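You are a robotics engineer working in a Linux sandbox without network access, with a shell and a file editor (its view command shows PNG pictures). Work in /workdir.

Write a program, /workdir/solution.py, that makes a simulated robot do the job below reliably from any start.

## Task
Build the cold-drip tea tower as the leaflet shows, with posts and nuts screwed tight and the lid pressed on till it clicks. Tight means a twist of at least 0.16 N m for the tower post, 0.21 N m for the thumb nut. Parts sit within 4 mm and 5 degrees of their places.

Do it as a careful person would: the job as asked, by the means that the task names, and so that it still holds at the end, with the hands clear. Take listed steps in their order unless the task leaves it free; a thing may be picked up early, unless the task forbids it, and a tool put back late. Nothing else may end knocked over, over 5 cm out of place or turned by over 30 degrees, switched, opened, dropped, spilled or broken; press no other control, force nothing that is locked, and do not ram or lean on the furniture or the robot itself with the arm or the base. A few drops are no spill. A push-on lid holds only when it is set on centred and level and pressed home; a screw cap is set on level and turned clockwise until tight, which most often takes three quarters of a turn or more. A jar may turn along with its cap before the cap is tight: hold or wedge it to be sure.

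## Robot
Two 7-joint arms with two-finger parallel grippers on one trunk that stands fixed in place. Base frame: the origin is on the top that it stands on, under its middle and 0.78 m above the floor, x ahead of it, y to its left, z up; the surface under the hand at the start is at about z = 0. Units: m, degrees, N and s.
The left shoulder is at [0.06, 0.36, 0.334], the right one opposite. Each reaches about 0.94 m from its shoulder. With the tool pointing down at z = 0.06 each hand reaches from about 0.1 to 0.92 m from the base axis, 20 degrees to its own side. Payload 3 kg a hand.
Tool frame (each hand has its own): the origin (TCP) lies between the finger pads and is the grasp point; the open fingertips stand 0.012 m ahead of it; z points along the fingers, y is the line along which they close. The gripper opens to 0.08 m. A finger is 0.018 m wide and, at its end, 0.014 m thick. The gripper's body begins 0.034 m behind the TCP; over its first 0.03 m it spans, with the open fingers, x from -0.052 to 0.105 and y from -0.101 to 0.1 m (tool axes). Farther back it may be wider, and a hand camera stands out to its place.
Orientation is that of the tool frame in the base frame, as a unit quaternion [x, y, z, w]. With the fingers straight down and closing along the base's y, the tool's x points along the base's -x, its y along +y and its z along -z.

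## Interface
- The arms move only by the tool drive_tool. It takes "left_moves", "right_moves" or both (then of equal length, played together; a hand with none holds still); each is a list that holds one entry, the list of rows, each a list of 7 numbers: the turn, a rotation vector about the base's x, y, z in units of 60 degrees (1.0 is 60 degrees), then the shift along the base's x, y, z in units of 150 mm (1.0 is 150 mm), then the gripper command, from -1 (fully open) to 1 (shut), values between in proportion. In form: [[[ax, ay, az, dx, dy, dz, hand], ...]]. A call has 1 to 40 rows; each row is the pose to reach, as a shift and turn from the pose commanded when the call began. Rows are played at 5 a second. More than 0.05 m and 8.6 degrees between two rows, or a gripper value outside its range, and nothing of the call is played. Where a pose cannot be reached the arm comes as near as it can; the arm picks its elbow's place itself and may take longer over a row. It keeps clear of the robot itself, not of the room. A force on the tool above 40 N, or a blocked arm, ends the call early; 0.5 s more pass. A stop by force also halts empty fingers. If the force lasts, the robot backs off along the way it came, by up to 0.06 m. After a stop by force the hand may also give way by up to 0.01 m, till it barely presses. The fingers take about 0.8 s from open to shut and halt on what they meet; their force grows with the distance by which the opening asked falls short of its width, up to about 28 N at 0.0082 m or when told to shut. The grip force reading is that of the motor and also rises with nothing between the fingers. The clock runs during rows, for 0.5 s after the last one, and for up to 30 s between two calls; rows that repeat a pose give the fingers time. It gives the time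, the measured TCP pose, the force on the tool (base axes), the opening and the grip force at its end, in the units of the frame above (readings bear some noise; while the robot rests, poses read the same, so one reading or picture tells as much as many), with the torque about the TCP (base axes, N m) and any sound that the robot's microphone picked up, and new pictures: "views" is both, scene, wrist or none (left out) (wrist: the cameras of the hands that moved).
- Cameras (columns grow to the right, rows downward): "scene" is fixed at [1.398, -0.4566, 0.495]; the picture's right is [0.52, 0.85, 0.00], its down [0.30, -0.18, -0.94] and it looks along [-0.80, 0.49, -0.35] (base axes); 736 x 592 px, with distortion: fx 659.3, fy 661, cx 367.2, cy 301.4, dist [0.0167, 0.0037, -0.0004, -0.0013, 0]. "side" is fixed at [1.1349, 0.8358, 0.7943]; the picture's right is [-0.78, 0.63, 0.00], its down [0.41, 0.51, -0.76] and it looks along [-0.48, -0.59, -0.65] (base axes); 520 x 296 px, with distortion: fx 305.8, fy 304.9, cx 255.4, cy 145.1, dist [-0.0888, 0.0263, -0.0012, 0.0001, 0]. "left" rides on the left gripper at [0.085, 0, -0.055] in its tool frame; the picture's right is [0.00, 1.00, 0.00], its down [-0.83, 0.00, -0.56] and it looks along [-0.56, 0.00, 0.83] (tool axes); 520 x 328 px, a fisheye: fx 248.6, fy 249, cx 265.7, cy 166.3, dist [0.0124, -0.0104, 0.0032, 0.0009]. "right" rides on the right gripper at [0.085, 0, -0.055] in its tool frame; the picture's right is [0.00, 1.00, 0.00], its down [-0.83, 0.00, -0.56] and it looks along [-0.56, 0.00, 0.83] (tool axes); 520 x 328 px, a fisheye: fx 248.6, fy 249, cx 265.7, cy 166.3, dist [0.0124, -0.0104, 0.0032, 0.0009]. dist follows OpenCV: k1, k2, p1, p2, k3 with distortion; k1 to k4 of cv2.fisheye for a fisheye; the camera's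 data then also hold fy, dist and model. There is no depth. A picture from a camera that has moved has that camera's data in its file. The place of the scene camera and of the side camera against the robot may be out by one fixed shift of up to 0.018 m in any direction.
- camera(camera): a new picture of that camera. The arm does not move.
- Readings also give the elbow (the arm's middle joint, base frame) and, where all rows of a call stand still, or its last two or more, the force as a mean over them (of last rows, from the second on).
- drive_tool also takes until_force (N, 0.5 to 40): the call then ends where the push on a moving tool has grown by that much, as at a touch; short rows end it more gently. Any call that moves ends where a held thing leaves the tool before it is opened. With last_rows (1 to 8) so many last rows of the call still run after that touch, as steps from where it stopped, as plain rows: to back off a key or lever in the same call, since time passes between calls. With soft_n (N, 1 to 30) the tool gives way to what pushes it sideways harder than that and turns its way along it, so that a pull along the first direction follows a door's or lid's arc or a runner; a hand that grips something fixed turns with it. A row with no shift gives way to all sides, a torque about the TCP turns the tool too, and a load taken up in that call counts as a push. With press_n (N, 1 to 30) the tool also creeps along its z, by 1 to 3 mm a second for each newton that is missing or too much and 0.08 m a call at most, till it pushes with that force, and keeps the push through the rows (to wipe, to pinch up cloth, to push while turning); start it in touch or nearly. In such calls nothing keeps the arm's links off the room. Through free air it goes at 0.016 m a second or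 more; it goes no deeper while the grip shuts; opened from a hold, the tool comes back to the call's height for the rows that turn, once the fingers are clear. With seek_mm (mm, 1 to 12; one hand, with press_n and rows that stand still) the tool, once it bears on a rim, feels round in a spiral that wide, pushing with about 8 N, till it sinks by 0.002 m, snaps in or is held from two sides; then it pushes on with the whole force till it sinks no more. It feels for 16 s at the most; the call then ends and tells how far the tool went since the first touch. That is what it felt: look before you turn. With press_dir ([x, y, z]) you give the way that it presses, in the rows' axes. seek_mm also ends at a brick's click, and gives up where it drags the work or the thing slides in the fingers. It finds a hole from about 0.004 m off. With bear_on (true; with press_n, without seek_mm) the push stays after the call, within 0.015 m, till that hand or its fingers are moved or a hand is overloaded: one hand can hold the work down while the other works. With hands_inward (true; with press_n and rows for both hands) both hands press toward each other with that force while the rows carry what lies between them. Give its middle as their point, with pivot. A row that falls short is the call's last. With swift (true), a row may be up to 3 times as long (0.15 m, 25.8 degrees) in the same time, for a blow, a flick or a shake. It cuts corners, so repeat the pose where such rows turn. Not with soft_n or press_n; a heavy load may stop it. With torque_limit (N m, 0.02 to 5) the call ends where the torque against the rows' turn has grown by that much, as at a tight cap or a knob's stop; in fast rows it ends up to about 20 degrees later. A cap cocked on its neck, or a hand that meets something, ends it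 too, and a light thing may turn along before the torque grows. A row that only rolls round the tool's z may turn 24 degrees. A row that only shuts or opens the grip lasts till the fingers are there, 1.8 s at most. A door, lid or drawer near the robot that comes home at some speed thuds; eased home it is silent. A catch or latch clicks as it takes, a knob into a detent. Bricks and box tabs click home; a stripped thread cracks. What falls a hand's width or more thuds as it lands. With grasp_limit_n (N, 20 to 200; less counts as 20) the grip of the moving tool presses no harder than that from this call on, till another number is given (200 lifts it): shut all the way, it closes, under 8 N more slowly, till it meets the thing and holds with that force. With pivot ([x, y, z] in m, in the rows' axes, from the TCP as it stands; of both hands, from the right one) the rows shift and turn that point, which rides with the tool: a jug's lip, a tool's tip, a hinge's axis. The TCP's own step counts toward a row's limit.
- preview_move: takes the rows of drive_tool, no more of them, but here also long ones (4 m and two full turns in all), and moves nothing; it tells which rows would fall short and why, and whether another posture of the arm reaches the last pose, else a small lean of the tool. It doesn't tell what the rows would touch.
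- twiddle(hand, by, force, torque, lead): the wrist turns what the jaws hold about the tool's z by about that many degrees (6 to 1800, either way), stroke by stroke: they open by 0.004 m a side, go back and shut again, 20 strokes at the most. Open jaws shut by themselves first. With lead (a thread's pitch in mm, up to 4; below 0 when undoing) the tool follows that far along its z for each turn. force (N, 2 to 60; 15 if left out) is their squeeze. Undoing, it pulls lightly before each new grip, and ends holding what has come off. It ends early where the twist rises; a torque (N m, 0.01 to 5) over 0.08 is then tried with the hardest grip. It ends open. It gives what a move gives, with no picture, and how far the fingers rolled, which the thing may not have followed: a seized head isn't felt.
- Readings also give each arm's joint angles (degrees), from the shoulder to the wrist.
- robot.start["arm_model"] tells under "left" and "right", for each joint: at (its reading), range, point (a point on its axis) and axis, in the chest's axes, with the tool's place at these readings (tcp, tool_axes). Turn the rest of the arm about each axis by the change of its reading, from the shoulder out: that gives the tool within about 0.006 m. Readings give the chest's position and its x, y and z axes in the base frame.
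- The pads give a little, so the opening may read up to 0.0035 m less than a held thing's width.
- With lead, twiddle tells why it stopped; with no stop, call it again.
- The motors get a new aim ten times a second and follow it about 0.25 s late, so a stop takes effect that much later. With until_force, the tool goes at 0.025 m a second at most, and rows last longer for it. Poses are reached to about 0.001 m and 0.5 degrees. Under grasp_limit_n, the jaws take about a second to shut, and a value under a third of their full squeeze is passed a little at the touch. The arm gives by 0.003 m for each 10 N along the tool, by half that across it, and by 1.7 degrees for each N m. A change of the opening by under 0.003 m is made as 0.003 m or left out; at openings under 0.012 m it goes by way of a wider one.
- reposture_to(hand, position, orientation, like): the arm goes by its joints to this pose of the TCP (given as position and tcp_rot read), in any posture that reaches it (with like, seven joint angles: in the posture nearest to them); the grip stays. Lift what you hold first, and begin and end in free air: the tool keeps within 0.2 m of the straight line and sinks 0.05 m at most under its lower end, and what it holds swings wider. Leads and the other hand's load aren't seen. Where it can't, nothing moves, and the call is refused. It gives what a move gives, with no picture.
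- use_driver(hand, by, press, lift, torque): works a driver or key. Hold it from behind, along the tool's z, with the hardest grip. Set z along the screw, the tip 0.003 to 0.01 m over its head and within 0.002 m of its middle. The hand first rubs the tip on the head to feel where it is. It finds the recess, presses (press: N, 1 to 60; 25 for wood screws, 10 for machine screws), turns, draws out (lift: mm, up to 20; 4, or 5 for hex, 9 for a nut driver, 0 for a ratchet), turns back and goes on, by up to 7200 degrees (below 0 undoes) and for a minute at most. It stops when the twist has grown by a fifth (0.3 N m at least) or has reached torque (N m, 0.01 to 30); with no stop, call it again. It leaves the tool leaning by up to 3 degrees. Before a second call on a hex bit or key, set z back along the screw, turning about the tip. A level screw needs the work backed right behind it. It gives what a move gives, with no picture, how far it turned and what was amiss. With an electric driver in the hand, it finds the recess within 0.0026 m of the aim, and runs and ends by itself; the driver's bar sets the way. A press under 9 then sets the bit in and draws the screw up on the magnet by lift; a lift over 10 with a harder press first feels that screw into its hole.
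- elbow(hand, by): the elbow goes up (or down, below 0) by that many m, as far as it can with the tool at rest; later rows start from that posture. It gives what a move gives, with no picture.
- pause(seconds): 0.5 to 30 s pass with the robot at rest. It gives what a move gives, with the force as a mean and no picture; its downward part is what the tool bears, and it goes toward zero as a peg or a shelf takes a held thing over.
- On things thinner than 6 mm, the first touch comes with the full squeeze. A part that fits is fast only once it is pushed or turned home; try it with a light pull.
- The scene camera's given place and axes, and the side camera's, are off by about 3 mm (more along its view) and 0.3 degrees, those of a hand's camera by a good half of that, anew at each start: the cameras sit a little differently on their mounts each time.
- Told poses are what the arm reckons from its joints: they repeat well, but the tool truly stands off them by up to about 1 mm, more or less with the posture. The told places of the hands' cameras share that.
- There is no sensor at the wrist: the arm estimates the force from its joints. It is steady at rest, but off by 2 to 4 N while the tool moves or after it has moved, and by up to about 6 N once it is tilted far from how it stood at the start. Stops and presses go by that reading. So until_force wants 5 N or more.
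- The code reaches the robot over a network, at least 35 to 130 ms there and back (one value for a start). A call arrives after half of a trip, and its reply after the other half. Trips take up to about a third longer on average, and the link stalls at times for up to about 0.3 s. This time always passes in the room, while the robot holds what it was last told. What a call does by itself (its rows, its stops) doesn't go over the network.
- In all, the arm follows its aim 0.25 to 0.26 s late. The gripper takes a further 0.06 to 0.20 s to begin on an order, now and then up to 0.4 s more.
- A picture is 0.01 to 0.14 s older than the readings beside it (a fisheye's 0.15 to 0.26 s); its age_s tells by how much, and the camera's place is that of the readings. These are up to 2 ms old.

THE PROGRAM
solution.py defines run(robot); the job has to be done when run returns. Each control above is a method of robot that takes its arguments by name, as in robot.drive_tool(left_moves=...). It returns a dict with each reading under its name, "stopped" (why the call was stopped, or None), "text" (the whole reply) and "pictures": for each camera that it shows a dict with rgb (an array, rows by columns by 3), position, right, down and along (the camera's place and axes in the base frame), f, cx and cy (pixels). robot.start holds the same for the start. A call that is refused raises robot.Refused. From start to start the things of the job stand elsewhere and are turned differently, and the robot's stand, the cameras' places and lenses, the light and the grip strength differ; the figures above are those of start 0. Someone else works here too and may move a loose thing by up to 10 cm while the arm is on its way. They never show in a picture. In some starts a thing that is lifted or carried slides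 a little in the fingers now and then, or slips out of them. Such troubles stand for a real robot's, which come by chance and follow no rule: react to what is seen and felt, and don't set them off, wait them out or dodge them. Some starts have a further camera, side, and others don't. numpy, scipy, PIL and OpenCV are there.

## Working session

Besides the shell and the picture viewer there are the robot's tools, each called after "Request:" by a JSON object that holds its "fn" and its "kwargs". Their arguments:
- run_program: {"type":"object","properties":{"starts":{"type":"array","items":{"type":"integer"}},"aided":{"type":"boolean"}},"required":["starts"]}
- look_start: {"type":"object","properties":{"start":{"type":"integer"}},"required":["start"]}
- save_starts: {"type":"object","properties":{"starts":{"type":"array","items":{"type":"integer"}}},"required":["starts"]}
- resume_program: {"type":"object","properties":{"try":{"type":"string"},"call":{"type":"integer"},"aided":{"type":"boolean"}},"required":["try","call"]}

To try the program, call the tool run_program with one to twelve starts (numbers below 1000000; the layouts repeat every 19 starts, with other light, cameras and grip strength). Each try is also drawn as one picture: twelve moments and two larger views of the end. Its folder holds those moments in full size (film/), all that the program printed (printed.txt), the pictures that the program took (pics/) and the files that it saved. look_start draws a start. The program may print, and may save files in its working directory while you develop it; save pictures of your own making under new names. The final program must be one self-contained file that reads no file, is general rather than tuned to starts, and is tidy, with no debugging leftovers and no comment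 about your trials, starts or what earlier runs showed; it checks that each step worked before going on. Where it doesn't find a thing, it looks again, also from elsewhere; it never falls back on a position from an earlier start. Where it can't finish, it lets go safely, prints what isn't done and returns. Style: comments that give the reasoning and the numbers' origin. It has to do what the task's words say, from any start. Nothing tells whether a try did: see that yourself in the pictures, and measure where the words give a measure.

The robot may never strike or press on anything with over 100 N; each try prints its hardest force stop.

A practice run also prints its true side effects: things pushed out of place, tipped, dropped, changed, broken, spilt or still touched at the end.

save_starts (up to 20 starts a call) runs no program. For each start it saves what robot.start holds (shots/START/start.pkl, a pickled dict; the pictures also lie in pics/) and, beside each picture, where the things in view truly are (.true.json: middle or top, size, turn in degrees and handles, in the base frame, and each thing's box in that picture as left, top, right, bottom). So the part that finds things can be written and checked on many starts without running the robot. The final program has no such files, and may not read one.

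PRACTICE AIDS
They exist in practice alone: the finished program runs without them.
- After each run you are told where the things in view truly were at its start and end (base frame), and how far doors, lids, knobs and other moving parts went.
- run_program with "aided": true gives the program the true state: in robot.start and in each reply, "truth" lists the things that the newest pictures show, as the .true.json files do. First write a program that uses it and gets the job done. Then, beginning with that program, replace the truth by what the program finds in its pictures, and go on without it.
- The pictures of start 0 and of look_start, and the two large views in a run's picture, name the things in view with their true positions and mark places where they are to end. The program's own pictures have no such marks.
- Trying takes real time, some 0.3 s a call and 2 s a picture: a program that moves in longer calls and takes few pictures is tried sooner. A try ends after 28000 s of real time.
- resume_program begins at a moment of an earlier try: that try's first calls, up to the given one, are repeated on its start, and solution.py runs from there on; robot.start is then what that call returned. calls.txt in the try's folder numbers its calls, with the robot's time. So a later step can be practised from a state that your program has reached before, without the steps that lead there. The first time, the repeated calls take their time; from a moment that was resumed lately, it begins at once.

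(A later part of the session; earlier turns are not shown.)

```bash
cd /workdir && wc -l src/*.py && cat build.sh
```

```text
   93 src/a_head.py
  243 src/b_shapes.py
  255 src/c_vision.py
  228 src/d_search.py
  102 src/e_reach.py
  179 src/f_arm.py
  127 src/g_bench.py
  254 src/h_handling.py
  225 src/i_tower.py
 1706 total
#!/bin/bash
# build.sh [extra files...] : concatenates src/*.py (+ extras) into solution.py
cd /workdir
python - "$@" <<'P'
import glob,sys
open('solution.py','w').write('\n\n'.join(open(f).read().rstrip('\n')+'\n' for f in sorted(glob.glob('src/*.py'))+sys.argv[1:]))
P
python -c "import ast;ast.parse(open('solution.py').read())" && wc -l solution.py
```

```bash
cd /workdir && cat src/a_head.py src/b_shapes.py
```

```text
"""Build the cold-drip tea tower in the order of its leaflet.

Every part has a small solid model. The hand cameras find the parts by fitting
the models' edges to their pictures; the same models keep hand and arm clear
of everything when a grasp is chosen. Each part is looked at again just before
it is gripped, measured in the fingers together with the tower, set down by
touch, and checked in its place before the next one is fetched.

Lengths are in m, angles in degrees, forces in N; poses are 4 x 4 matrices.
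"""
from collections import namedtuple
from contextlib import suppress
from copy import copy
from dataclasses import dataclass, field
from functools import cached_property
from itertools import pairwise, product

import cv2
import numpy as np
from scipy.spatial import cKDTree
from scipy.spatial.transform import Rotation

EX, EY, EZ = np.eye(3)


class Failed(Exception):
    """A step did not work; the message says which and why."""


# ---------------------------------------------------------------- poses

def unit(v):
    return v / (np.linalg.norm(v, axis=-1, keepdims=True) + 1e-12)


def shift(x=0.0, y=0.0, z=0.0):
    pose = np.eye(4)
    pose[:3, 3] = x, y, z
    return pose


def turn(rotvec, about=(0.0, 0.0, 0.0)):
    """The motion that turns by a rotation vector (degrees) about a point."""
    pose = np.eye(4)
    pose[:3, :3] = cv2.Rodrigues(np.radians(np.asarray(rotvec, float)))[0]
    pose[:3, 3] = about - pose[:3, :3] @ about
    return pose


def frame(position, axes):
    """The pose with that origin and those x, y and z axes (which may be rounded)."""
    pose = shift(*position)
    pose[:3, :3] = Rotation.from_matrix(np.transpose(axes)).as_matrix()
    return pose


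def inverse(pose):
    return np.linalg.inv(pose)


def apply(pose, points):
    """The points as moved by a pose, or by each of a stack of poses."""
    origin = pose[:3, 3] if pose.ndim == 2 else pose[:, None, :3, 3]
    return np.asarray(points) @ np.swapaxes(pose[..., :3, :3], -1, -2) + origin


def turn_between(start, end):
    return Rotation.from_matrix(end[:3, :3] @ start[:3, :3].T).as_rotvec(degrees=True)


def between(start, end, share):
    """The pose at that share of the straight way from start to end."""
    step = share * (end[:3, 3] - start[:3, 3])
    return shift(*step) @ turn(share * turn_between(start, end), start[:3, 3]) @ start


def swing(a, b):
    """The rotation vector of the least turn from direction a to direction b."""
    axis = np.cross(a, b)
    return unit(axis) * np.degrees(np.arctan2(np.linalg.norm(axis), a @ b))


def tilt_of(pose):
    return np.degrees(np.arccos(np.clip(pose[..., 2, 2], -1, 1)))


def heading(v):
    return np.degrees(np.arctan2(v[1], v[0]))


def tool_pose(position, yaw=0.0, pitch=0.0):
    """Fingers down; at yaw 0 the camera is on the robot's side, and pitch raises it."""
    return shift(*position) @ turn(yaw * EZ) @ turn((180 + pitch) * EY)
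# ---------------------------------------------------------------- models of the things

# A drum is a cylinder or cone along z; a ring is a circle that shows as an edge.
Drum = namedtuple("Drum", "low high r_low r_high stuff x", defaults=(0.0,))
Box = namedtuple("Box", "low high stuff", defaults=(None,))
Ring = namedtuple("Ring", "z radius x", defaults=(0.0,))


def circle(ring, step):
    """Points and tangents round a ring."""
    count = int(np.clip(2 * np.pi * ring.radius / step, 12, 120))
    angle = np.arange(count) * 2 * np.pi / count
    out = np.stack([np.cos(angle), np.sin(angle), 0 * angle], 1)
    return out * ring.radius + (ring.x, 0, ring.z), np.cross(EZ, out)


def line(a, b, step):
    """Points and tangents along a straight edge."""
    count = int(np.clip(np.linalg.norm(b - a) / step, 1, 80))
    share = (np.arange(count)[:, None] + 0.5) / count
    return a + share * (b - a), np.tile(unit(b - a), (count, 1))


def lattice(*axes):
    return np.stack(np.meshgrid(*axes, indexing="ij"), -1).reshape(-1, len(axes))


def spaced(low, high, step):
    return np.linspace(low, high, int(np.ceil(abs(high - low) / step)) + 1)


@dataclass(eq=False)
class Shape:
    """A solid whose origin is the middle of its foot, with z up."""
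    name: str
    drums: tuple = ()
    boxes: tuple = ()
    rings: tuple = ()

    @cached_property
    def cloud(self):
        """Points that fill the solid, closer together than a finger is thick."""
        points = [lattice(*(spaced(a, b, 0.009) for a, b in zip(box.low, box.high)))
                  for box in self.boxes]
        for drum in self.drums:
            for z in spaced(drum.low, drum.high, 0.007):
                radius = np.interp(z, drum[:2], drum[2:4])
                radii = spaced(radius, 0, 0.009) if z in drum[:2] else [radius]
                points += [circle(Ring(z, r, drum.x), 0.006)[0] for r in radii]
        return np.concatenate(points)

    @cached_property
    def height(self):
        return self.cloud[:, 2].max()

    @cached_property
    def radius(self):
        return np.hypot(*self.cloud[:, :2].T).max()

    @property
    def is_round(self):
        return not self.boxes

    def hides(self, points, eye, grow=-0.0004):
        """Which points lie behind the solid as seen from eye.

        The solid is shrunk a little by default so that its own edges stay in view.
        """
        ray = points - eye
        ray[np.abs(ray) < 1e-9] = 1e-9
        hidden = np.zeros(len(points), bool)
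        for box in self.boxes:
            a, b = (np.subtract(box.low, grow) - eye) / ray, (np.add(box.high, grow) - eye) / ray
            enter, leave = np.minimum(a, b).max(1), np.maximum(a, b).min(1)
            hidden |= np.maximum(enter, 0) < np.minimum(leave, 1)
        flat = (ray[:, :2] ** 2).sum(1)
        for drum in self.drums:
            off = eye[:2] - (drum.x, 0)
            nearest = -(ray[:, :2] @ off) / flat
            radius = min(drum.r_low, drum.r_high) + grow
            half = np.sqrt(np.maximum(nearest ** 2 - (off @ off - radius ** 2) / flat, 0))
            a, b = (drum.low - grow - eye[2]) / ray[:, 2], (drum.high + grow - eye[2]) / ray[:, 2]
            enter = np.maximum(nearest - half, np.minimum(a, b))
            leave = np.minimum(nearest + half, np.maximum(a, b))
            hidden |= np.maximum(enter, 0) < np.minimum(leave, 1)
        return hidden

    def edges(self, eye, step):
        """Points and tangents of the edges and outlines that show from eye."""
        pieces = [circle(ring, step) for ring in self.rings]
        for drum in self.drums:
            off = eye[:2] - (drum.x, 0)
            distance = np.linalg.norm(off)
            if distance > 1.2 * max(drum.r_low, drum.r_high):
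                spread = np.arccos(drum.r_high / distance)
                for angle in np.arctan2(off[1], off[0]) + np.array([-spread, spread]):
                    out = np.array([np.cos(angle), np.sin(angle), 0])
                    pieces.append(line(out * drum.r_low + (drum.x, 0, drum.low),
                                       out * drum.r_high + (drum.x, 0, drum.high), step))
        for box in self.boxes:
            corners = lattice(*zip(box.low, box.high))
            pieces += [line(corners[i], corners[i | bit], step)
                       for i in range(8) for bit in (1, 2, 4) if not i & bit]
        points, tangents = map(np.concatenate, zip(*pieces))
        shown = ~self.hides(points, eye)
        return points[shown], tangents[shown]

    @cached_property
    def patches(self):
        """Points well inside the faces, by material: where its colour is read."""
        found = {}
        for low, high, stuff in self.boxes:
            top = lattice(*(np.linspace(a + 0.008, b - 0.008, 6) for a, b in zip(low[:2], high[:2])),
                          [high[2]])
            found.setdefault(stuff, []).append(top)
        for drum in self.drums:
            rings = (Ring(drum.high, 0.65 * drum.r_high, drum.x),
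                     Ring(drum.low, 0.65 * drum.r_low, drum.x),
                     Ring(np.mean(drum[:2]), np.mean(drum[2:4]), drum.x))
            found.setdefault(drum.stuff, []).extend(circle(ring, 0.005)[0] for ring in rings)
        return {stuff: np.concatenate(points) for stuff, points in found.items() if stuff}


def turned(name, drums, rings):
    """A round part from sizes in mm: drums (z from, z to, diameters, material), rings (z, diameter)."""
    return Shape(name,
                 drums=tuple(Drum(a / 1000, b / 1000, c / 2000, d / 2000, stuff)
                             for a, b, c, d, stuff in drums),
                 rings=tuple(Ring(z / 1000, d / 2000) for z, d in rings))


def board(length, width, height, stuff=None):
    return (Box((-length / 2, -width / 2, 0), (length / 2, width / 2, height), stuff),)


# The kit's sizes, taken from close pictures and from the gripper's opening on each part.
POST_X = 0.080          # studs and shelf holes lie this far from the middle
BASE_TOP = 0.020
STUD_TOP = 0.034
BLOCK_TOP = 0.034
POST_HOLES, CHAMBER_HOLE, TANK_HOLE = (-0.110, -0.055), 0.015, 0.105    # along the parts block

BASE = Shape("tower base", boxes=board(0.210, 0.1205, BASE_TOP, "wood"),
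             drums=tuple(Drum(BASE_TOP, STUD_TOP, 0.004, 0.004, None, x) for x in (-POST_X, POST_X)),
             rings=(Ring(BASE_TOP, 0.0285),))
BLOCK = Shape("parts block", boxes=board(0.280, 0.080, BLOCK_TOP, "light wood"),
              rings=(*(Ring(BLOCK_TOP, 0.013, x) for x in POST_HOLES),
                     *(Ring(BLOCK_TOP, 0.0105, x) for x in (CHAMBER_HOLE, TANK_HOLE))))
PALE_SHELF, DARK_SHELF = (
    Shape(name, boxes=board(0.200, 0.058, 0.012, stuff),
          rings=(Ring(0.012, 0.0106), Ring(0.012, hole, -POST_X), Ring(0.012, hole, POST_X)))
    for name, stuff, hole in (("pale shelf", "wood", 0.00755), ("dark shelf", "red wood", 0.0045)))
POST = turned("tower post",     # its lowest part is an octagon, 22 across the flats
              [(0, 95, 23, 23, "wood"), (95, 194, 14, 14, "wood"), (194, 196, 14, 11.5, None),
               (196, 221, 8, 8, None)],
              [(0, 23), (95, 23), (195, 13), (196, 8), (221, 6.6)])
CARAFE = turned("tea carafe",
                [(0, 4, 48, 55, "glass"), (4, 62, 55, 55, "glass")],
                [(3.8, 55.2), (21.8, 55.2), (33.8, 55.4), (62, 55), (62, 49)])
FUNNEL = turned("steel funnel",
                [(0, 16, 24, 47, None), (16, 27, 56.5, 57.5, "steel")],
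                [(16, 56.5), (27, 57.5), (27, 52.6)])
CHAMBER, TANK = (
    turned(name,
           [(0, 8, 6, 20, None), (8, neck, 20, 20, "brass"),
            (neck, neck + 4, wide - 6, wide, "glass"), (neck + 4, top, wide, wide, "glass")],
           [(8, 20), (neck + 4, wide), (top, wide), (top, wide - 6.3)])
    for name, wide, neck, top in (("leaf chamber", 52, 22, 72), ("water tank", 58, 26, 104)))
STONE = turned("filter stone",
               [(0, 6, 42, 42, "white"), (6, 27, 4, 4, None), (27, 36.5, 10.5, 12, None)],
               [(2, 42), (6, 42.3), (36.3, 12)])
SPREADER = turned("drip spreader",
                  [(0, 7.5, 44, 44, None), (7.5, 18.2, 54, 54, "brass")],
                  [(7.5, 54), (18.2, 54.2), (18.2, 45.6)])
NUT = turned("thumb nut",
             [(0, 4, 15, 15, None), (4, 15, 28, 28, "brass")],
             [(4, 27.8), (14.8, 27.8), (14.8, 8)])
LID = turned("tank lid",
             [(0, 8, 51, 51, None), (8, 15.5, 58, 58, "wood"), (15.5, 31, 14, 18, None)],
             [(8.3, 58), (15.3, 57.5), (29.5, 17.5)])

# Things on the table that the arms must only keep clear of.
TEAPOT = Shape("teapot", drums=(Drum(0, 0.108, 0.066, 0.066, None), Drum(0.108, 0.135, 0.04, 0.015, None)),
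               boxes=(Box((-0.13, -0.015, 0.02), (0.13, 0.015, 0.108)),))
BEAKER = turned("steel beaker", [(0, 104, 54, 75, "steel")], [(104, 75)])
BOWL = turned("tea bowl", [(0, 31, 50, 86, "white")], [(30, 86)])
LEAFLET = Shape("leaflet", boxes=board(0.305, 0.420, 0.001, "white"))
LEAFLET_LEAN = 60

SHELVES, VESSELS = (PALE_SHELF, DARK_SHELF), (CHAMBER, TANK)
BLOCK_SEATS = {POST: [shift(x, 0, 0.004) for x in POST_HOLES],
               CHAMBER: [shift(CHAMBER_HOLE, 0, 0.012)], TANK: [shift(TANK_HOLE, 0, 0.008)]}
# Tilts at which a part comes to rest: a vessel lies on its nozzle, on a neighbour, or flat.
TOPPLED = {CHAMBER: (46, 70, 90), TANK: (46, 70, 90), CARAFE: (90,), POST: (90,)}


@dataclass(eq=False)
class Thing:
    shape: Shape
    pose: np.ndarray
    match: float = 0.0      # how well its model agreed with the last pictures, 0 to 1

    @property
    def name(self):
        return self.shape.name

    @property
    def middle(self):
        return self.at(self.shape.height / 2)

    def at(self, z, x=0.0):
        return apply(self.pose, (x, 0, z))

    def cloud(self):
        return apply(self.pose, self.shape.cloud)

    def moved(self, motion):
        return Thing(self.shape, motion @ self.pose)

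    def hides(self, points, eye, **options):
        back = inverse(self.pose)
        return self.shape.hides(apply(back, points), apply(back, eye), **options)


CAMERA = np.array([0.085, 0, -0.055])       # in the tool frame
FINGER_BOXES = 6


def hand_boxes(opening):
    """The hand as boxes in the tool frame: the fingers first, then the body and what it carries."""
    half = opening / 2
    fingers = [((-0.0095, half, -0.010), (0.0095, half + 0.014, 0.012)),
               ((-0.0105, half + 0.005, -0.022), (0.0105, half + 0.022, -0.010)),
               ((-0.0105, half + 0.008, -0.037), (0.0105, half + 0.030, -0.022))]
    fingers += [((a[0], -b[1], a[2]), (b[0], -a[1], b[2])) for a, b in fingers]
    body = [((-0.022, -0.101, -0.062), (0.022, 0.101, -0.034)),     # palm
            ((-0.030, -0.104, -0.125), (0.030, 0.104, -0.062)),
            ((-0.052, -0.018, -0.092), (-0.020, 0.018, -0.049)),    # box on its back
            ((-0.045, -0.090, -0.165), (0.045, 0.090, -0.112)),     # flange with its handle
            ((0.072, -0.015, -0.090), (0.113, 0.015, -0.046)),      # camera
            ((0.050, -0.006, -0.100), (0.072, 0.006, -0.074)),      # its strut
            ((0.030, -0.006, -0.110), (0.050, 0.006, -0.087))]
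    return tuple(Box(a, b) for a, b in fingers + body)
```

```bash
cd /workdir && cat src/c_vision.py src/d_search.py
```

```text
# ---------------------------------------------------------------- pictures

def sample(image, pixels):
    """The image's values at pixel positions of any shape (..., 2)."""
    flat = pixels.reshape(-1, 2).astype(np.float32)
    rows = -(-len(flat) // 4096)        # remap takes at most 32767 columns
    if not rows:
        return np.zeros(pixels.shape[:-1] + image.shape[2:], image.dtype)
    where = np.resize(flat, (rows, min(len(flat), 4096), 2))
    values = cv2.remap(image, where, None, cv2.INTER_LINEAR)
    return values.reshape(-1, *image.shape[2:])[:len(flat)].reshape(pixels.shape[:-1] + image.shape[2:])


def edge_field(image, faint):
    """Each pixel's edge direction as (cos, sin) of twice its angle, so that its sign drops out.

    The length goes to 1 for edges clearly stronger than faint, which makes the field
    indifferent to the light; against clutter a template scores about 0.
    """
    gx = cv2.Sobel(image, cv2.CV_32F, 1, 0, scale=1 / 8)
    gy = cv2.Sobel(image, cv2.CV_32F, 0, 1, scale=1 / 8)
    ones = np.ones(3, np.float32)
    xx, xy, yy = (gx * gx) @ ones, (gx * gy) @ ones, (gy * gy) @ ones
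    return np.dstack([xx - yy, 2 * xy]) / (xx + yy + faint ** 2)[..., None]


def doubled(normals):
    x, y = normals[..., 0], normals[..., 1]
    return np.stack([x * x - y * y, 2 * x * y], -1)


class View:
    """A hand camera's picture, with where it was taken from."""
    FAINT = 3.0     # grey levels per pixel: about three times the gradient of the grain
    CONE = 62       # the fisheye's picture ends this far from its axis

    def __init__(self, picture, tool, opening, mount, load=None):
        self.tool = tool
        self.load, self.load_then = load, copy(load)
        self.hand = Thing(Shape("hand", boxes=hand_boxes(opening)[:FINGER_BOXES + 1]), tool)
        self.told = frame(picture["position"], [picture["right"], picture["down"], picture["along"]])
        self.mount = mount      # this camera's correction, shared by all of its views
        self.focal = np.array([picture["f"], picture.get("fy", picture["f"])])
        self.centre = np.array([picture["cx"], picture["cy"]])
        self.bend = np.append(np.asarray(picture["dist"])[::-1], 1.0)
        self.image = cv2.GaussianBlur(picture["rgb"].astype(np.float32), (0, 0), 0.6)
        self.edges = edge_field(self.image, self.FAINT * np.sqrt(3))

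    def paper(self):
        """This view in black and white: white where it is pale, with the print wiped off."""
        view = copy(self)
        pale = cv2.morphologyEx((paleness(self.image) > 0.3).astype(np.float32), cv2.MORPH_CLOSE, np.ones((9, 9)))
        view.image = np.dstack([100 * cv2.GaussianBlur(pale, (0, 0), 1)] * 3)
        view.edges = edge_field(view.image, self.FAINT * np.sqrt(3))
        return view

    @property
    def pose(self):
        return self.told @ self.mount

    @property
    def eye(self):
        return self.pose[:3, 3]

    def project(self, points):
        pose = self.pose
        local = (points - pose[:3, 3]) @ pose[:3, :3]
        aside = np.hypot(local[..., 0], local[..., 1]) + 1e-12
        angle = np.minimum(np.arctan2(aside, local[..., 2]), 1.5)
        scale = angle * np.polyval(self.bend, angle ** 2) / aside
        return local[..., :2] * scale[..., None] * self.focal + self.centre

    def within(self, pixels):
        size = np.array(self.image.shape[1::-1])
        aside = np.linalg.norm((pixels - self.centre) / self.focal, axis=-1)
        return ((pixels > 3) & (pixels < size - 4)).all(-1) & (aside < np.radians(self.CONE))

    def shows(self, points, screens=()):
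        """Which points are in the picture and behind neither the hand nor one of the screens."""
        shown = self.within(self.project(points)) & ~self.hand.hides(points, self.eye, grow=0.0015)
        for screen in screens:
            shown &= ~(self.load_then if screen is self.load else screen).hides(points, self.eye)
        return shown

    @cached_property
    def open_area(self):
        """1 where the picture shows the room, 0 on the hand and outside the lens's circle."""
        rows, columns = self.image.shape[:2]
        area = self.within(np.dstack(np.meshgrid(np.arange(columns), np.arange(rows)))).astype(np.uint8)
        for low, high, _ in self.hand.shape.boxes:
            for y in np.linspace(low[1], high[1], 9)[:-1]:     # in slices, as the lens bends lines
                corners = lattice((low[0], high[0]), (y, y + (high[1] - low[1]) / 8), (low[2], high[2]))
                outline = self.project(apply(self.tool, corners)).astype(np.int32)
                cv2.fillConvexPoly(area, cv2.convexHull(outline), 0)
        return cv2.erode(area, np.ones((9, 9))).astype(np.float32)

    def outline(self, things, screens=(), spacing=3.0):
        """The things' visible edge points, about spacing pixels apart, and their normals in the picture."""
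        points, tangents = [], []
        for thing in things:
            step = spacing * np.linalg.norm(thing.middle - self.eye) / self.focal[0]
            spots, along = thing.shape.edges(apply(inverse(thing.pose), self.eye), step)
            spots = apply(thing.pose, spots)
            shown = self.shows(spots, [s for s in (*things, *screens) if s is not thing])
            points.append(spots[shown])
            tangents.append(along[shown] @ thing.pose[:3, :3].T)
        points, tangents = np.concatenate(points), np.concatenate(tangents)
        along = unit(self.project(points + 1e-4 * tangents) - self.project(points))
        return points, along[:, ::-1] * (1, -1)

    def nearest_edges(self, points, normals, reach):
        """For each point, how many pixels along its normal the likeliest edge lies, and how clear it is."""
        steps = np.arange(-np.ceil(reach) - 1.5, np.ceil(reach) + 1.6, 0.5)
        across = self.project(points)[:, None] + steps[:, None] * normals[:, None]
        beside = (normals[:, ::-1] * (1, -1))[:, None]
        profile = sum(sample(self.image, across + k * beside) for k in (-1, 0, 1)) / 3
        slope = np.linalg.norm(profile[:, 2:] - profile[:, :-2], axis=-1) / np.sqrt(3)
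        before, at, after, steps = slope[:, :-2], slope[:, 1:-1], slope[:, 2:], steps[2:-2]
        clear = at ** 2 / (at ** 2 + (1.5 * self.FAINT) ** 2) * ((at >= before) & (at > after))
        best = np.arange(len(points)), np.argmax(clear * np.exp(-(steps / reach) ** 2), 1)
        bow = np.minimum(before[best] + after[best] - 2 * at[best], -1e-6)
        return steps[best[1]] + np.clip((before[best] - after[best]) / bow, -1, 1) / 4, clear[best]

    def pull(self, points, normals):
        """Pixels along the normals for each metre that the points move along x, y and z."""
        here = self.project(points)
        return np.stack([((self.project(points + 1e-5 * axis) - here) * normals).sum(1) / 1e-5
                         for axis in (EX, EY, EZ)], 1)


# ---------------------------------------------------------------- fitting models to pictures

# How far a pose may be expected to be off: along x, y, z (m) and about them (degrees).
# The 0.7 mm in height allows for the arm's own error of up to 1 mm.
STANDING = np.array([0.02, 0.02, 0.0007, 0.05, 0.05, 10])
LOOSE = np.array([0.02, 0.02, 0.02, 15, 15, 15])
EDGE_NOISE = 1.0        # pixels; more than a single edge's scatter, as neighbours err alike


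def edge_equations(view, points, normals, about, reach):
    """Weighted rows of (pixels per shift and per degree about a point) = (pixels missing)."""
    miss, clear = view.nearest_edges(points, normals, reach)
    pull = view.pull(points, normals)
    rows = np.hstack([pull, np.radians(np.cross(points - about, pull))])
    weight = np.sqrt(clear) / (1 + (2.5 * miss / reach) ** 2) / EDGE_NOISE
    return rows * weight[:, None], miss * weight


def fit(things, views, slack, screens=(), reaches=(5, 4, 3, 2, 1.5), about=None):
    """Move the things, as one rigid body, till their edges lie on those in the views.

    slack is a vector like STANDING, or a 6 x n matrix whose columns are the likely motions.
    """
    modes = np.diag(slack) if np.ndim(slack) == 1 else slack
    about = things[0].middle if about is None else about
    used = np.zeros(modes.shape[1])
    for reach in reaches:
        outlines = [(view, *view.outline(things, screens)) for view in views]
        moved = np.eye(4)
        for _ in range(2):
            rows, miss = map(np.concatenate, zip(*(
                edge_equations(view, apply(moved, points), normals, about, reach)
                for view, points, normals in outlines)))
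            rows = rows @ modes
            change = np.linalg.solve(rows.T @ rows + np.eye(len(used)), rows.T @ miss - used)
            used += change
            step = modes @ change
            moved = shift(*step[:3]) @ turn(step[3:], about) @ moved
            about = about + step[:3]
        for thing in things:
            thing.pose = moved @ thing.pose


def calibrate(things, views):
    """Correct one camera's mount, from its views of standing things from several sides.

    A camera that sits off its place shows a thing off to another side for each turn of the
    hand, whereas the thing stays put; that it stands on the table gives the camera's height.
    """
    mount = views[0].mount
    slack = np.array([0.002, 0.002, 0.003, 0.2, 0.2, 0.2])      # the mounts' stated scatter
    used = np.append(mount[:3, 3], turn_between(np.eye(4), mount)) / slack
    for reach in (5, 4, 3, 2, 2, 1.5, 1.5):
        normal, wanted = np.eye(6), -used
        for thing in things:
            fit([thing], views, STANDING, things, reaches=(reach,))
            own, camera, miss = [np.eye(6)], [np.zeros((6, 6))], [-np.eye(6)[2] * thing.pose[2, 3] / STANDING[2]]
            for view in views:
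                rows, missing = edge_equations(view, *view.outline([thing], things), thing.middle, reach)
                turns = rows[:, 3:] + np.radians(np.cross(thing.middle - view.eye, rows[:, :3]))
                own.append(rows * STANDING)
                camera.append(-np.hstack([rows[:, :3] @ view.pose[:3, :3], turns @ view.pose[:3, :3]]) * slack)
                miss.append(missing)
            own, camera, miss = map(np.concatenate, (own, camera, miss))
            camera -= own @ np.linalg.lstsq(own, camera)[0]     # leave out what moving the thing explains
            normal += camera.T @ camera
            wanted = wanted + camera.T @ miss
        used = used + np.linalg.solve(normal, wanted)
        mount[:] = shift(*(used * slack)[:3]) @ turn((used * slack)[3:])


def agreement(things, views, shifts=np.zeros((1, 3)), screens=(), spacing=3.0):
    """For each shift of the things, the share of their outline that the views bear out."""
    total, count = np.zeros(len(shifts)), 10      # a few points alone prove nothing
    for view in views:
        points, normals = view.outline(things, screens, spacing)
        found = sample(view.edges, view.project(points + shifts[:, None]))
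        total += np.einsum("spk,pk->s", found, doubled(normals))
        count += len(points)
    return total / count


def slide(things, views, shifts, screens=()):
    """Move the things by that one of the shifts which agrees best; gives the agreement."""
    scores = agreement(things, views, shifts, screens, spacing=5.0)
    for thing in things:
        thing.pose = shift(*shifts[np.argmax(scores)]) @ thing.pose
    return scores.max()


def level_shifts(reach, step):
    side = spaced(-reach, reach, step)
    return lattice(side, side, [0.0])


def colours(thing, views, screens=()):
    """The median colour that the views show on each of the thing's materials."""
    found = {}
    for stuff, patch in thing.shape.patches.items():
        points = apply(thing.pose, patch)
        seen = np.concatenate([sample(view.image, view.project(points[view.shows(points, (thing, *screens))]))
                               for view in views])
        if len(seen) >= 5 * len(views):
            found[stuff] = np.median(seen, 0)
    return found


# Each material's log(red / green) and log(blue / green) in the hand cameras, and the
# difference that counts as half a match: about twice what light and colour cast make.
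TINTS = {"wood": ((0.28, -0.70), (0.20, 0.40)), "red wood": ((0.54, -0.50), (0.22, 0.35)),
         "light wood": ((0.10, -0.46), (0.20, 0.30)), "brass": ((0.20, -1.20), (0.25, 0.60)),
         "glass": ((-0.08, -0.22), (0.20, 0.30)), "steel": ((0.0, -0.22), (0.25, 0.35)),
         "white": ((0.02, -0.22), (0.20, 0.30))}
SEEN = 0.22     # the least agreement for a thing to count as seen; clutter gives about 0.1


def likeness(colour, stuff):
    middle, spread = TINTS[stuff]
    tint = np.log((colour[..., ::2] + 2) / (colour[..., 1:2] + 2))
    return 1 / (1 + (((tint - middle) / spread) ** 2).sum(-1) ** 2)


def paleness(colour):
    """1 on paper and glass, 0 on wood."""
    return likeness(colour, "glass") * np.clip(colour[..., 1] / 50, 0, 1)
# ---------------------------------------------------------------- finding things on the table

class Chart:
    """Several views laid over each other on level planes above a patch of the table.

    An outline is sharp only on the plane at its own height, where all views agree on it;
    reflections and things of another height smear out.
    """
    CELL = 0.002

    def __init__(self, views, low, high):
        xs, ys = (np.arange(a, b, self.CELL) for a, b in zip(low, high))
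        self.ground = np.dstack([*np.meshgrid(xs, ys), np.zeros((len(ys), len(xs)))])
        self.views, self.corners = views, (low, high)
        self.fields = {}

    def layers(self, z):
        """Each view's picture of the plane at height z, and a weight that favours steep, near sight."""
        rows, columns = self.ground.shape[:2]
        coarse = cv2.resize(self.ground, (columns // 3, rows // 3)) + z * EZ
        for view in self.views:
            ray = view.eye - coarse
            steep = np.clip(unit(ray)[..., 2], 0, 1) ** 3 / np.linalg.norm(ray, axis=-1)
            pixels, steep = (cv2.resize(a.astype(np.float32), (columns, rows))
                             for a in (view.project(coarse), steep))
            yield (cv2.remap(view.image, pixels, None, cv2.INTER_LINEAR),
                   cv2.remap(view.open_area, pixels, None, cv2.INTER_NEAREST) * steep)

    def edges(self, z):
        level = round(z / 0.004)
        if level not in self.fields:
            total, weights = 0, 0.2
            for image, weight in self.layers(level * 0.004):
                total = total + edge_field(image, 2.5 * View.FAINT) * weight[..., None]
                weights = weights + weight
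            self.fields[level] = total * (self.table / weights)[..., None]
        return self.fields[level]

    def matches(self, z, points, tangents):
        """For each cell, how well a level outline at height z, centred there, is borne out."""
        cells = np.round(points[:, :2] / self.CELL).astype(int)
        half = np.abs(cells).max()
        kernel = np.zeros((2 * half + 1, 2 * half + 1, 2), np.float32)
        np.add.at(kernel, (cells[:, 1] + half, cells[:, 0] + half), -doubled(tangents) / len(points))
        return sum(cv2.filter2D(self.edges(z)[..., k], -1, kernel[..., k], borderType=cv2.BORDER_CONSTANT)
                   for k in (0, 1))

    def colour(self, z):
        """The plane's colour, taken from the darker views: a glint on the table is in few of them."""
        total, weights = 0, 1e-9
        for image, weight in self.layers(z):
            weight = weight / (image.sum(2) / 100 + 0.3) ** 2
            total, weights = total + image * weight[..., None], weights + weight
        return cv2.GaussianBlur(total / weights[..., None], (0, 0), 2)

    def best(self, poses, scores, count):
        """The likeliest of the poses shifted along the table, given a chart of scores for each; 2 cm apart."""
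        top, which = -np.inf, 0
        for index, score in enumerate(scores):
            top, which = np.maximum(top, score), np.where(score > top, index, which)
        rows, columns = np.nonzero((top >= cv2.dilate(top, np.ones((21, 21)))) * self.table)
        return [shift(*self.ground[rows[k], columns[k]]) @ poses[which[rows[k], columns[k]]]
                for k in np.argsort(-top[rows, columns])[:count]]

    def by_edges(self, shape, poses, count):
        """Where the edges that a shape shows from above are borne out, in layers up to 0.12 m."""
        def score(pose):
            points, tangents = shape.edges(apply(inverse(pose), EZ), 0.002)
            points, tangents = apply(pose, points), unit((tangents @ pose[:3, :3].T)[:, :2])
            layer = np.round(points[:, 2] / 0.008)
            return sum(np.mean(part) * self.matches(points[part, 2].mean(), points[part], tangents[part])
                       for part in (layer == k for k in range(16)) if np.mean(part) > 0.1)
        return self.best(poses, map(score, poses), count)

    def by_patch(self, image, footprint, yaws, count):
        """Where an image of the table is brighter on a footprint than in the 2.4 cm around it."""
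        def score(pose):
            cells = np.round(apply(pose, footprint)[:, :2] / self.CELL).astype(int)
            half = np.abs(cells).max() + 15
            inside = np.zeros((2 * half + 1, 2 * half + 1), np.float32)
            inside[cells[:, 1] + half, cells[:, 0] + half] = 1
            inside = cv2.morphologyEx(inside, cv2.MORPH_CLOSE, np.ones((7, 7)))
            around = cv2.dilate(inside, cv2.getStructuringElement(cv2.MORPH_ELLIPSE, (25, 25))) - inside
            return cv2.filter2D(image.astype(np.float32), -1, inside / inside.sum() - around / around.sum())
        poses = [turn(yaw * EZ) for yaw in yaws]
        return self.best(poses, map(score, poses), count)

    @cached_property
    def bare(self):
        """True where the table itself shows: it is redder than all but the dark shelf."""
        colour = self.colour(0) + 2
        return colour[..., 0] > 1.3 * colour[..., 1]

    @cached_property
    def table(self):
        """1 within the table's rim; on the robot's side it goes on to the end of the chart."""
        solid = cv2.morphologyEx(self.bare.astype(np.uint8), cv2.MORPH_OPEN, np.ones((5, 5)))
        rims = cv2.findContours(solid, cv2.RETR_EXTERNAL, cv2.CHAIN_APPROX_SIMPLE)[0]
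        if not rims:
            raise Failed("the table is not to be seen")
        rim = max(rims, key=cv2.contourArea)
        return cv2.fillConvexPoly(0 * solid, cv2.convexHull(np.vstack([rim, rim * np.int32([0, 1])])), 1)

    def clear_of(self, things):
        """0 under the things, 1 elsewhere."""
        clear = np.ones(self.ground.shape[:2], np.uint8)
        for thing in things:
            cells = (thing.cloud() - self.ground[0, 0])[:, :2] / self.CELL
            cv2.fillConvexPoly(clear, cv2.convexHull(cells.astype(np.int32)), 0)
        return clear

    def blackness(self, z):
        """1 where the table's brown is missing; red less blue is not changed by a white glint."""
        red, _, blue = np.moveaxis(self.colour(z), 2, 0)
        brown = (red - blue) / np.median((red - blue)[self.bare])
        return np.clip(1.5 - 2 * brown, 0, 1) * (red > 0) * self.table


def spins(shape):
    """The turns about its own axis that leave a shape looking the same."""
    return np.array([turn(yaw * EZ) for yaw in range(0, 360, 10 if shape.is_round else 180)])


def resting(shape, tilt, yaws):
    """Poses of a thing that touches the table at that tilt, with its middle over the origin."""
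    pose = turn(tilt * EY) @ shift(z=-shape.height / 2)
    pose = shift(z=-apply(pose, shape.cloud)[:, 2].min()) @ pose
    return [turn(yaw * EZ) @ pose for yaw in yaws]


def freedom(thing):
    """How a thing on the table may be off: shelves lean on their rest, toppled things on anything."""
    toppled = thing.shape.is_round and tilt_of(thing.pose) > 1
    return LOOSE if toppled or thing.shape in SHELVES else STANDING


def nearest_views(thing, views, count=6):
    corners = thing.cloud()[::len(thing.shape.cloud) // 12]
    return sorted(views, key=lambda v: -v.shows(corners).mean() / np.linalg.norm(v.eye - thing.middle))[:count]


def judge(thing, views, screens=()):
    """Rate the thing's pose by its edges, and by its colours, which can halve the rating."""
    tints = [likeness(colour, stuff) for stuff, colour in colours(thing, views, screens).items()]
    thing.match = agreement([thing], views, screens=screens)[0] * (1 + np.prod(tints)) / 2


def settle(guess, views):
    """Fit a guess from the chart to the pictures and rate it."""
    views = nearest_views(guess, views)
    rough = guess.shape in SHELVES or tilt_of(guess.pose) > 1
    fit([guess], views, freedom(guess), reaches=(9, 7, 6, 5, 4, 3, 2, 1.5) if rough else (4, 3, 2))
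    judge(guess, views)
    if guess.shape.is_round and rough:      # a toppled thing that floats is a chance match
        guess.match *= 0.5 + 0.5 / (1 + (guess.cloud()[:, 2].min() / 0.008) ** 4)
    return guess


def overlap(a, b):
    """Whether two guesses claim the same spot of the table."""
    plans = sorted((thing.cloud()[:, :2] for thing in (a, b)), key=len)
    return np.mean(cKDTree(plans[1]).query(plans[0])[0] < 0.006) > 0.5


def choose(guesses, wanted, known):
    """Give each wanted shape its best guess, the surest first, on a spot that is still free."""
    wanted, chosen = list(wanted), []
    for guess in sorted(guesses, key=lambda g: -g.match):
        rivals = [thing for thing in (*known, *chosen)
                  if not (thing.shape is BLOCK and guess.shape in BLOCK_SEATS)]
        if guess.match > SEEN and guess.shape in wanted and not any(overlap(guess, r) for r in rivals):
            wanted.remove(guess.shape)
            chosen.append(guess)
    return chosen


def scenery(chart):
    """The leaflet, by the outline of its paper, and the teapot, which hardly shows an edge, by its colour."""
    paper = Chart([view.paper() for view in chart.views], *chart.corners)
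    paper.table = cv2.erode(chart.table, np.ones((15, 15)))     # the floor beyond the rim is pale too
    places = paper.by_edges(LEAFLET, resting(LEAFLET, LEAFLET_LEAN, range(-60, 61, 2)), 6)
    leaflet = max((settle(Thing(LEAFLET, pose), paper.views) for pose in places), key=lambda t: t.match)
    place, = chart.by_patch(chart.blackness(0.06), TEAPOT.cloud, range(0, 180, 10), 1)
    return [leaflet, Thing(TEAPOT, place)]


def upright_guesses(chart, shape):
    poses = resting(shape, 0, [0] if shape.is_round else range(0, 180, 4))
    if shape in SHELVES:        # they lie on the table, on a 12 mm rest, or between the two
        poses = shift(z=0.008) @ poses
    return [Thing(shape, pose) for pose in chart.by_edges(shape, poses, 6 if shape.is_round else 3)]


def seated_guesses(chart, block):
    """The parts that may stand in the block. They and its empty holes tell which way round it stands."""
    ways = [[settle(Thing(BLOCK, pose), chart.views),
             *(settle(Thing(shape, pose @ seat), chart.views) for shape in BLOCK_SEATS for seat in BLOCK_SEATS[shape])]
            for pose in block.pose @ spins(BLOCK)]
    right_way, *parts = max(ways, key=lambda way: sum(max(thing.match - SEEN, 0) for thing in way))
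    block.pose = right_way.pose
    return parts


def toppled_guesses(chart, shape, sure):
    """A lying post shows long edges; lying glass shows few, so every pale patch is tried in every pose."""
    if shape is POST:
        places = chart.by_edges(POST, resting(POST, 90, range(0, 360, 5)), 5)
        return [Thing(POST, pose) for pose in places]
    guesses = []
    pale = paleness(chart.colour(0.025)) * chart.table * chart.clear_of(sure)
    for place, tilt in product(chart.by_patch(pale, CARAFE.cloud, [0], 6), TOPPLED[shape]):
        tried = [Thing(shape, place @ pose) for pose in resting(shape, tilt, range(0, 360, 15))]
        views = nearest_views(tried[0], chart.views, 4)
        guesses += sorted(tried, key=lambda thing: -slide([thing], views, level_shifts(0.024, 0.003)))[:2]
    return guesses


def search(chart, wanted, known):
    """Find things of the wanted shapes: on the table, in the parts block, or toppled."""
    shapes = list(dict.fromkeys(wanted))
    guesses = [settle(guess, chart.views) for shape in shapes for guess in upright_guesses(chart, shape)]
    for block in [thing for thing in (*known, *choose(guesses, [BLOCK], known)) if thing.shape is BLOCK]:
        guesses += seated_guesses(chart, block)
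    sure = [thing for thing in choose(guesses, wanted, known) if thing.match > 2 * SEEN]
    for shape in shapes:
        if shape in TOPPLED and sum(thing.shape is shape for thing in sure) < wanted.count(shape):
            guesses += [settle(guess, chart.views) for guess in toppled_guesses(chart, shape, known + sure)]
    return choose(guesses, wanted, known)
```

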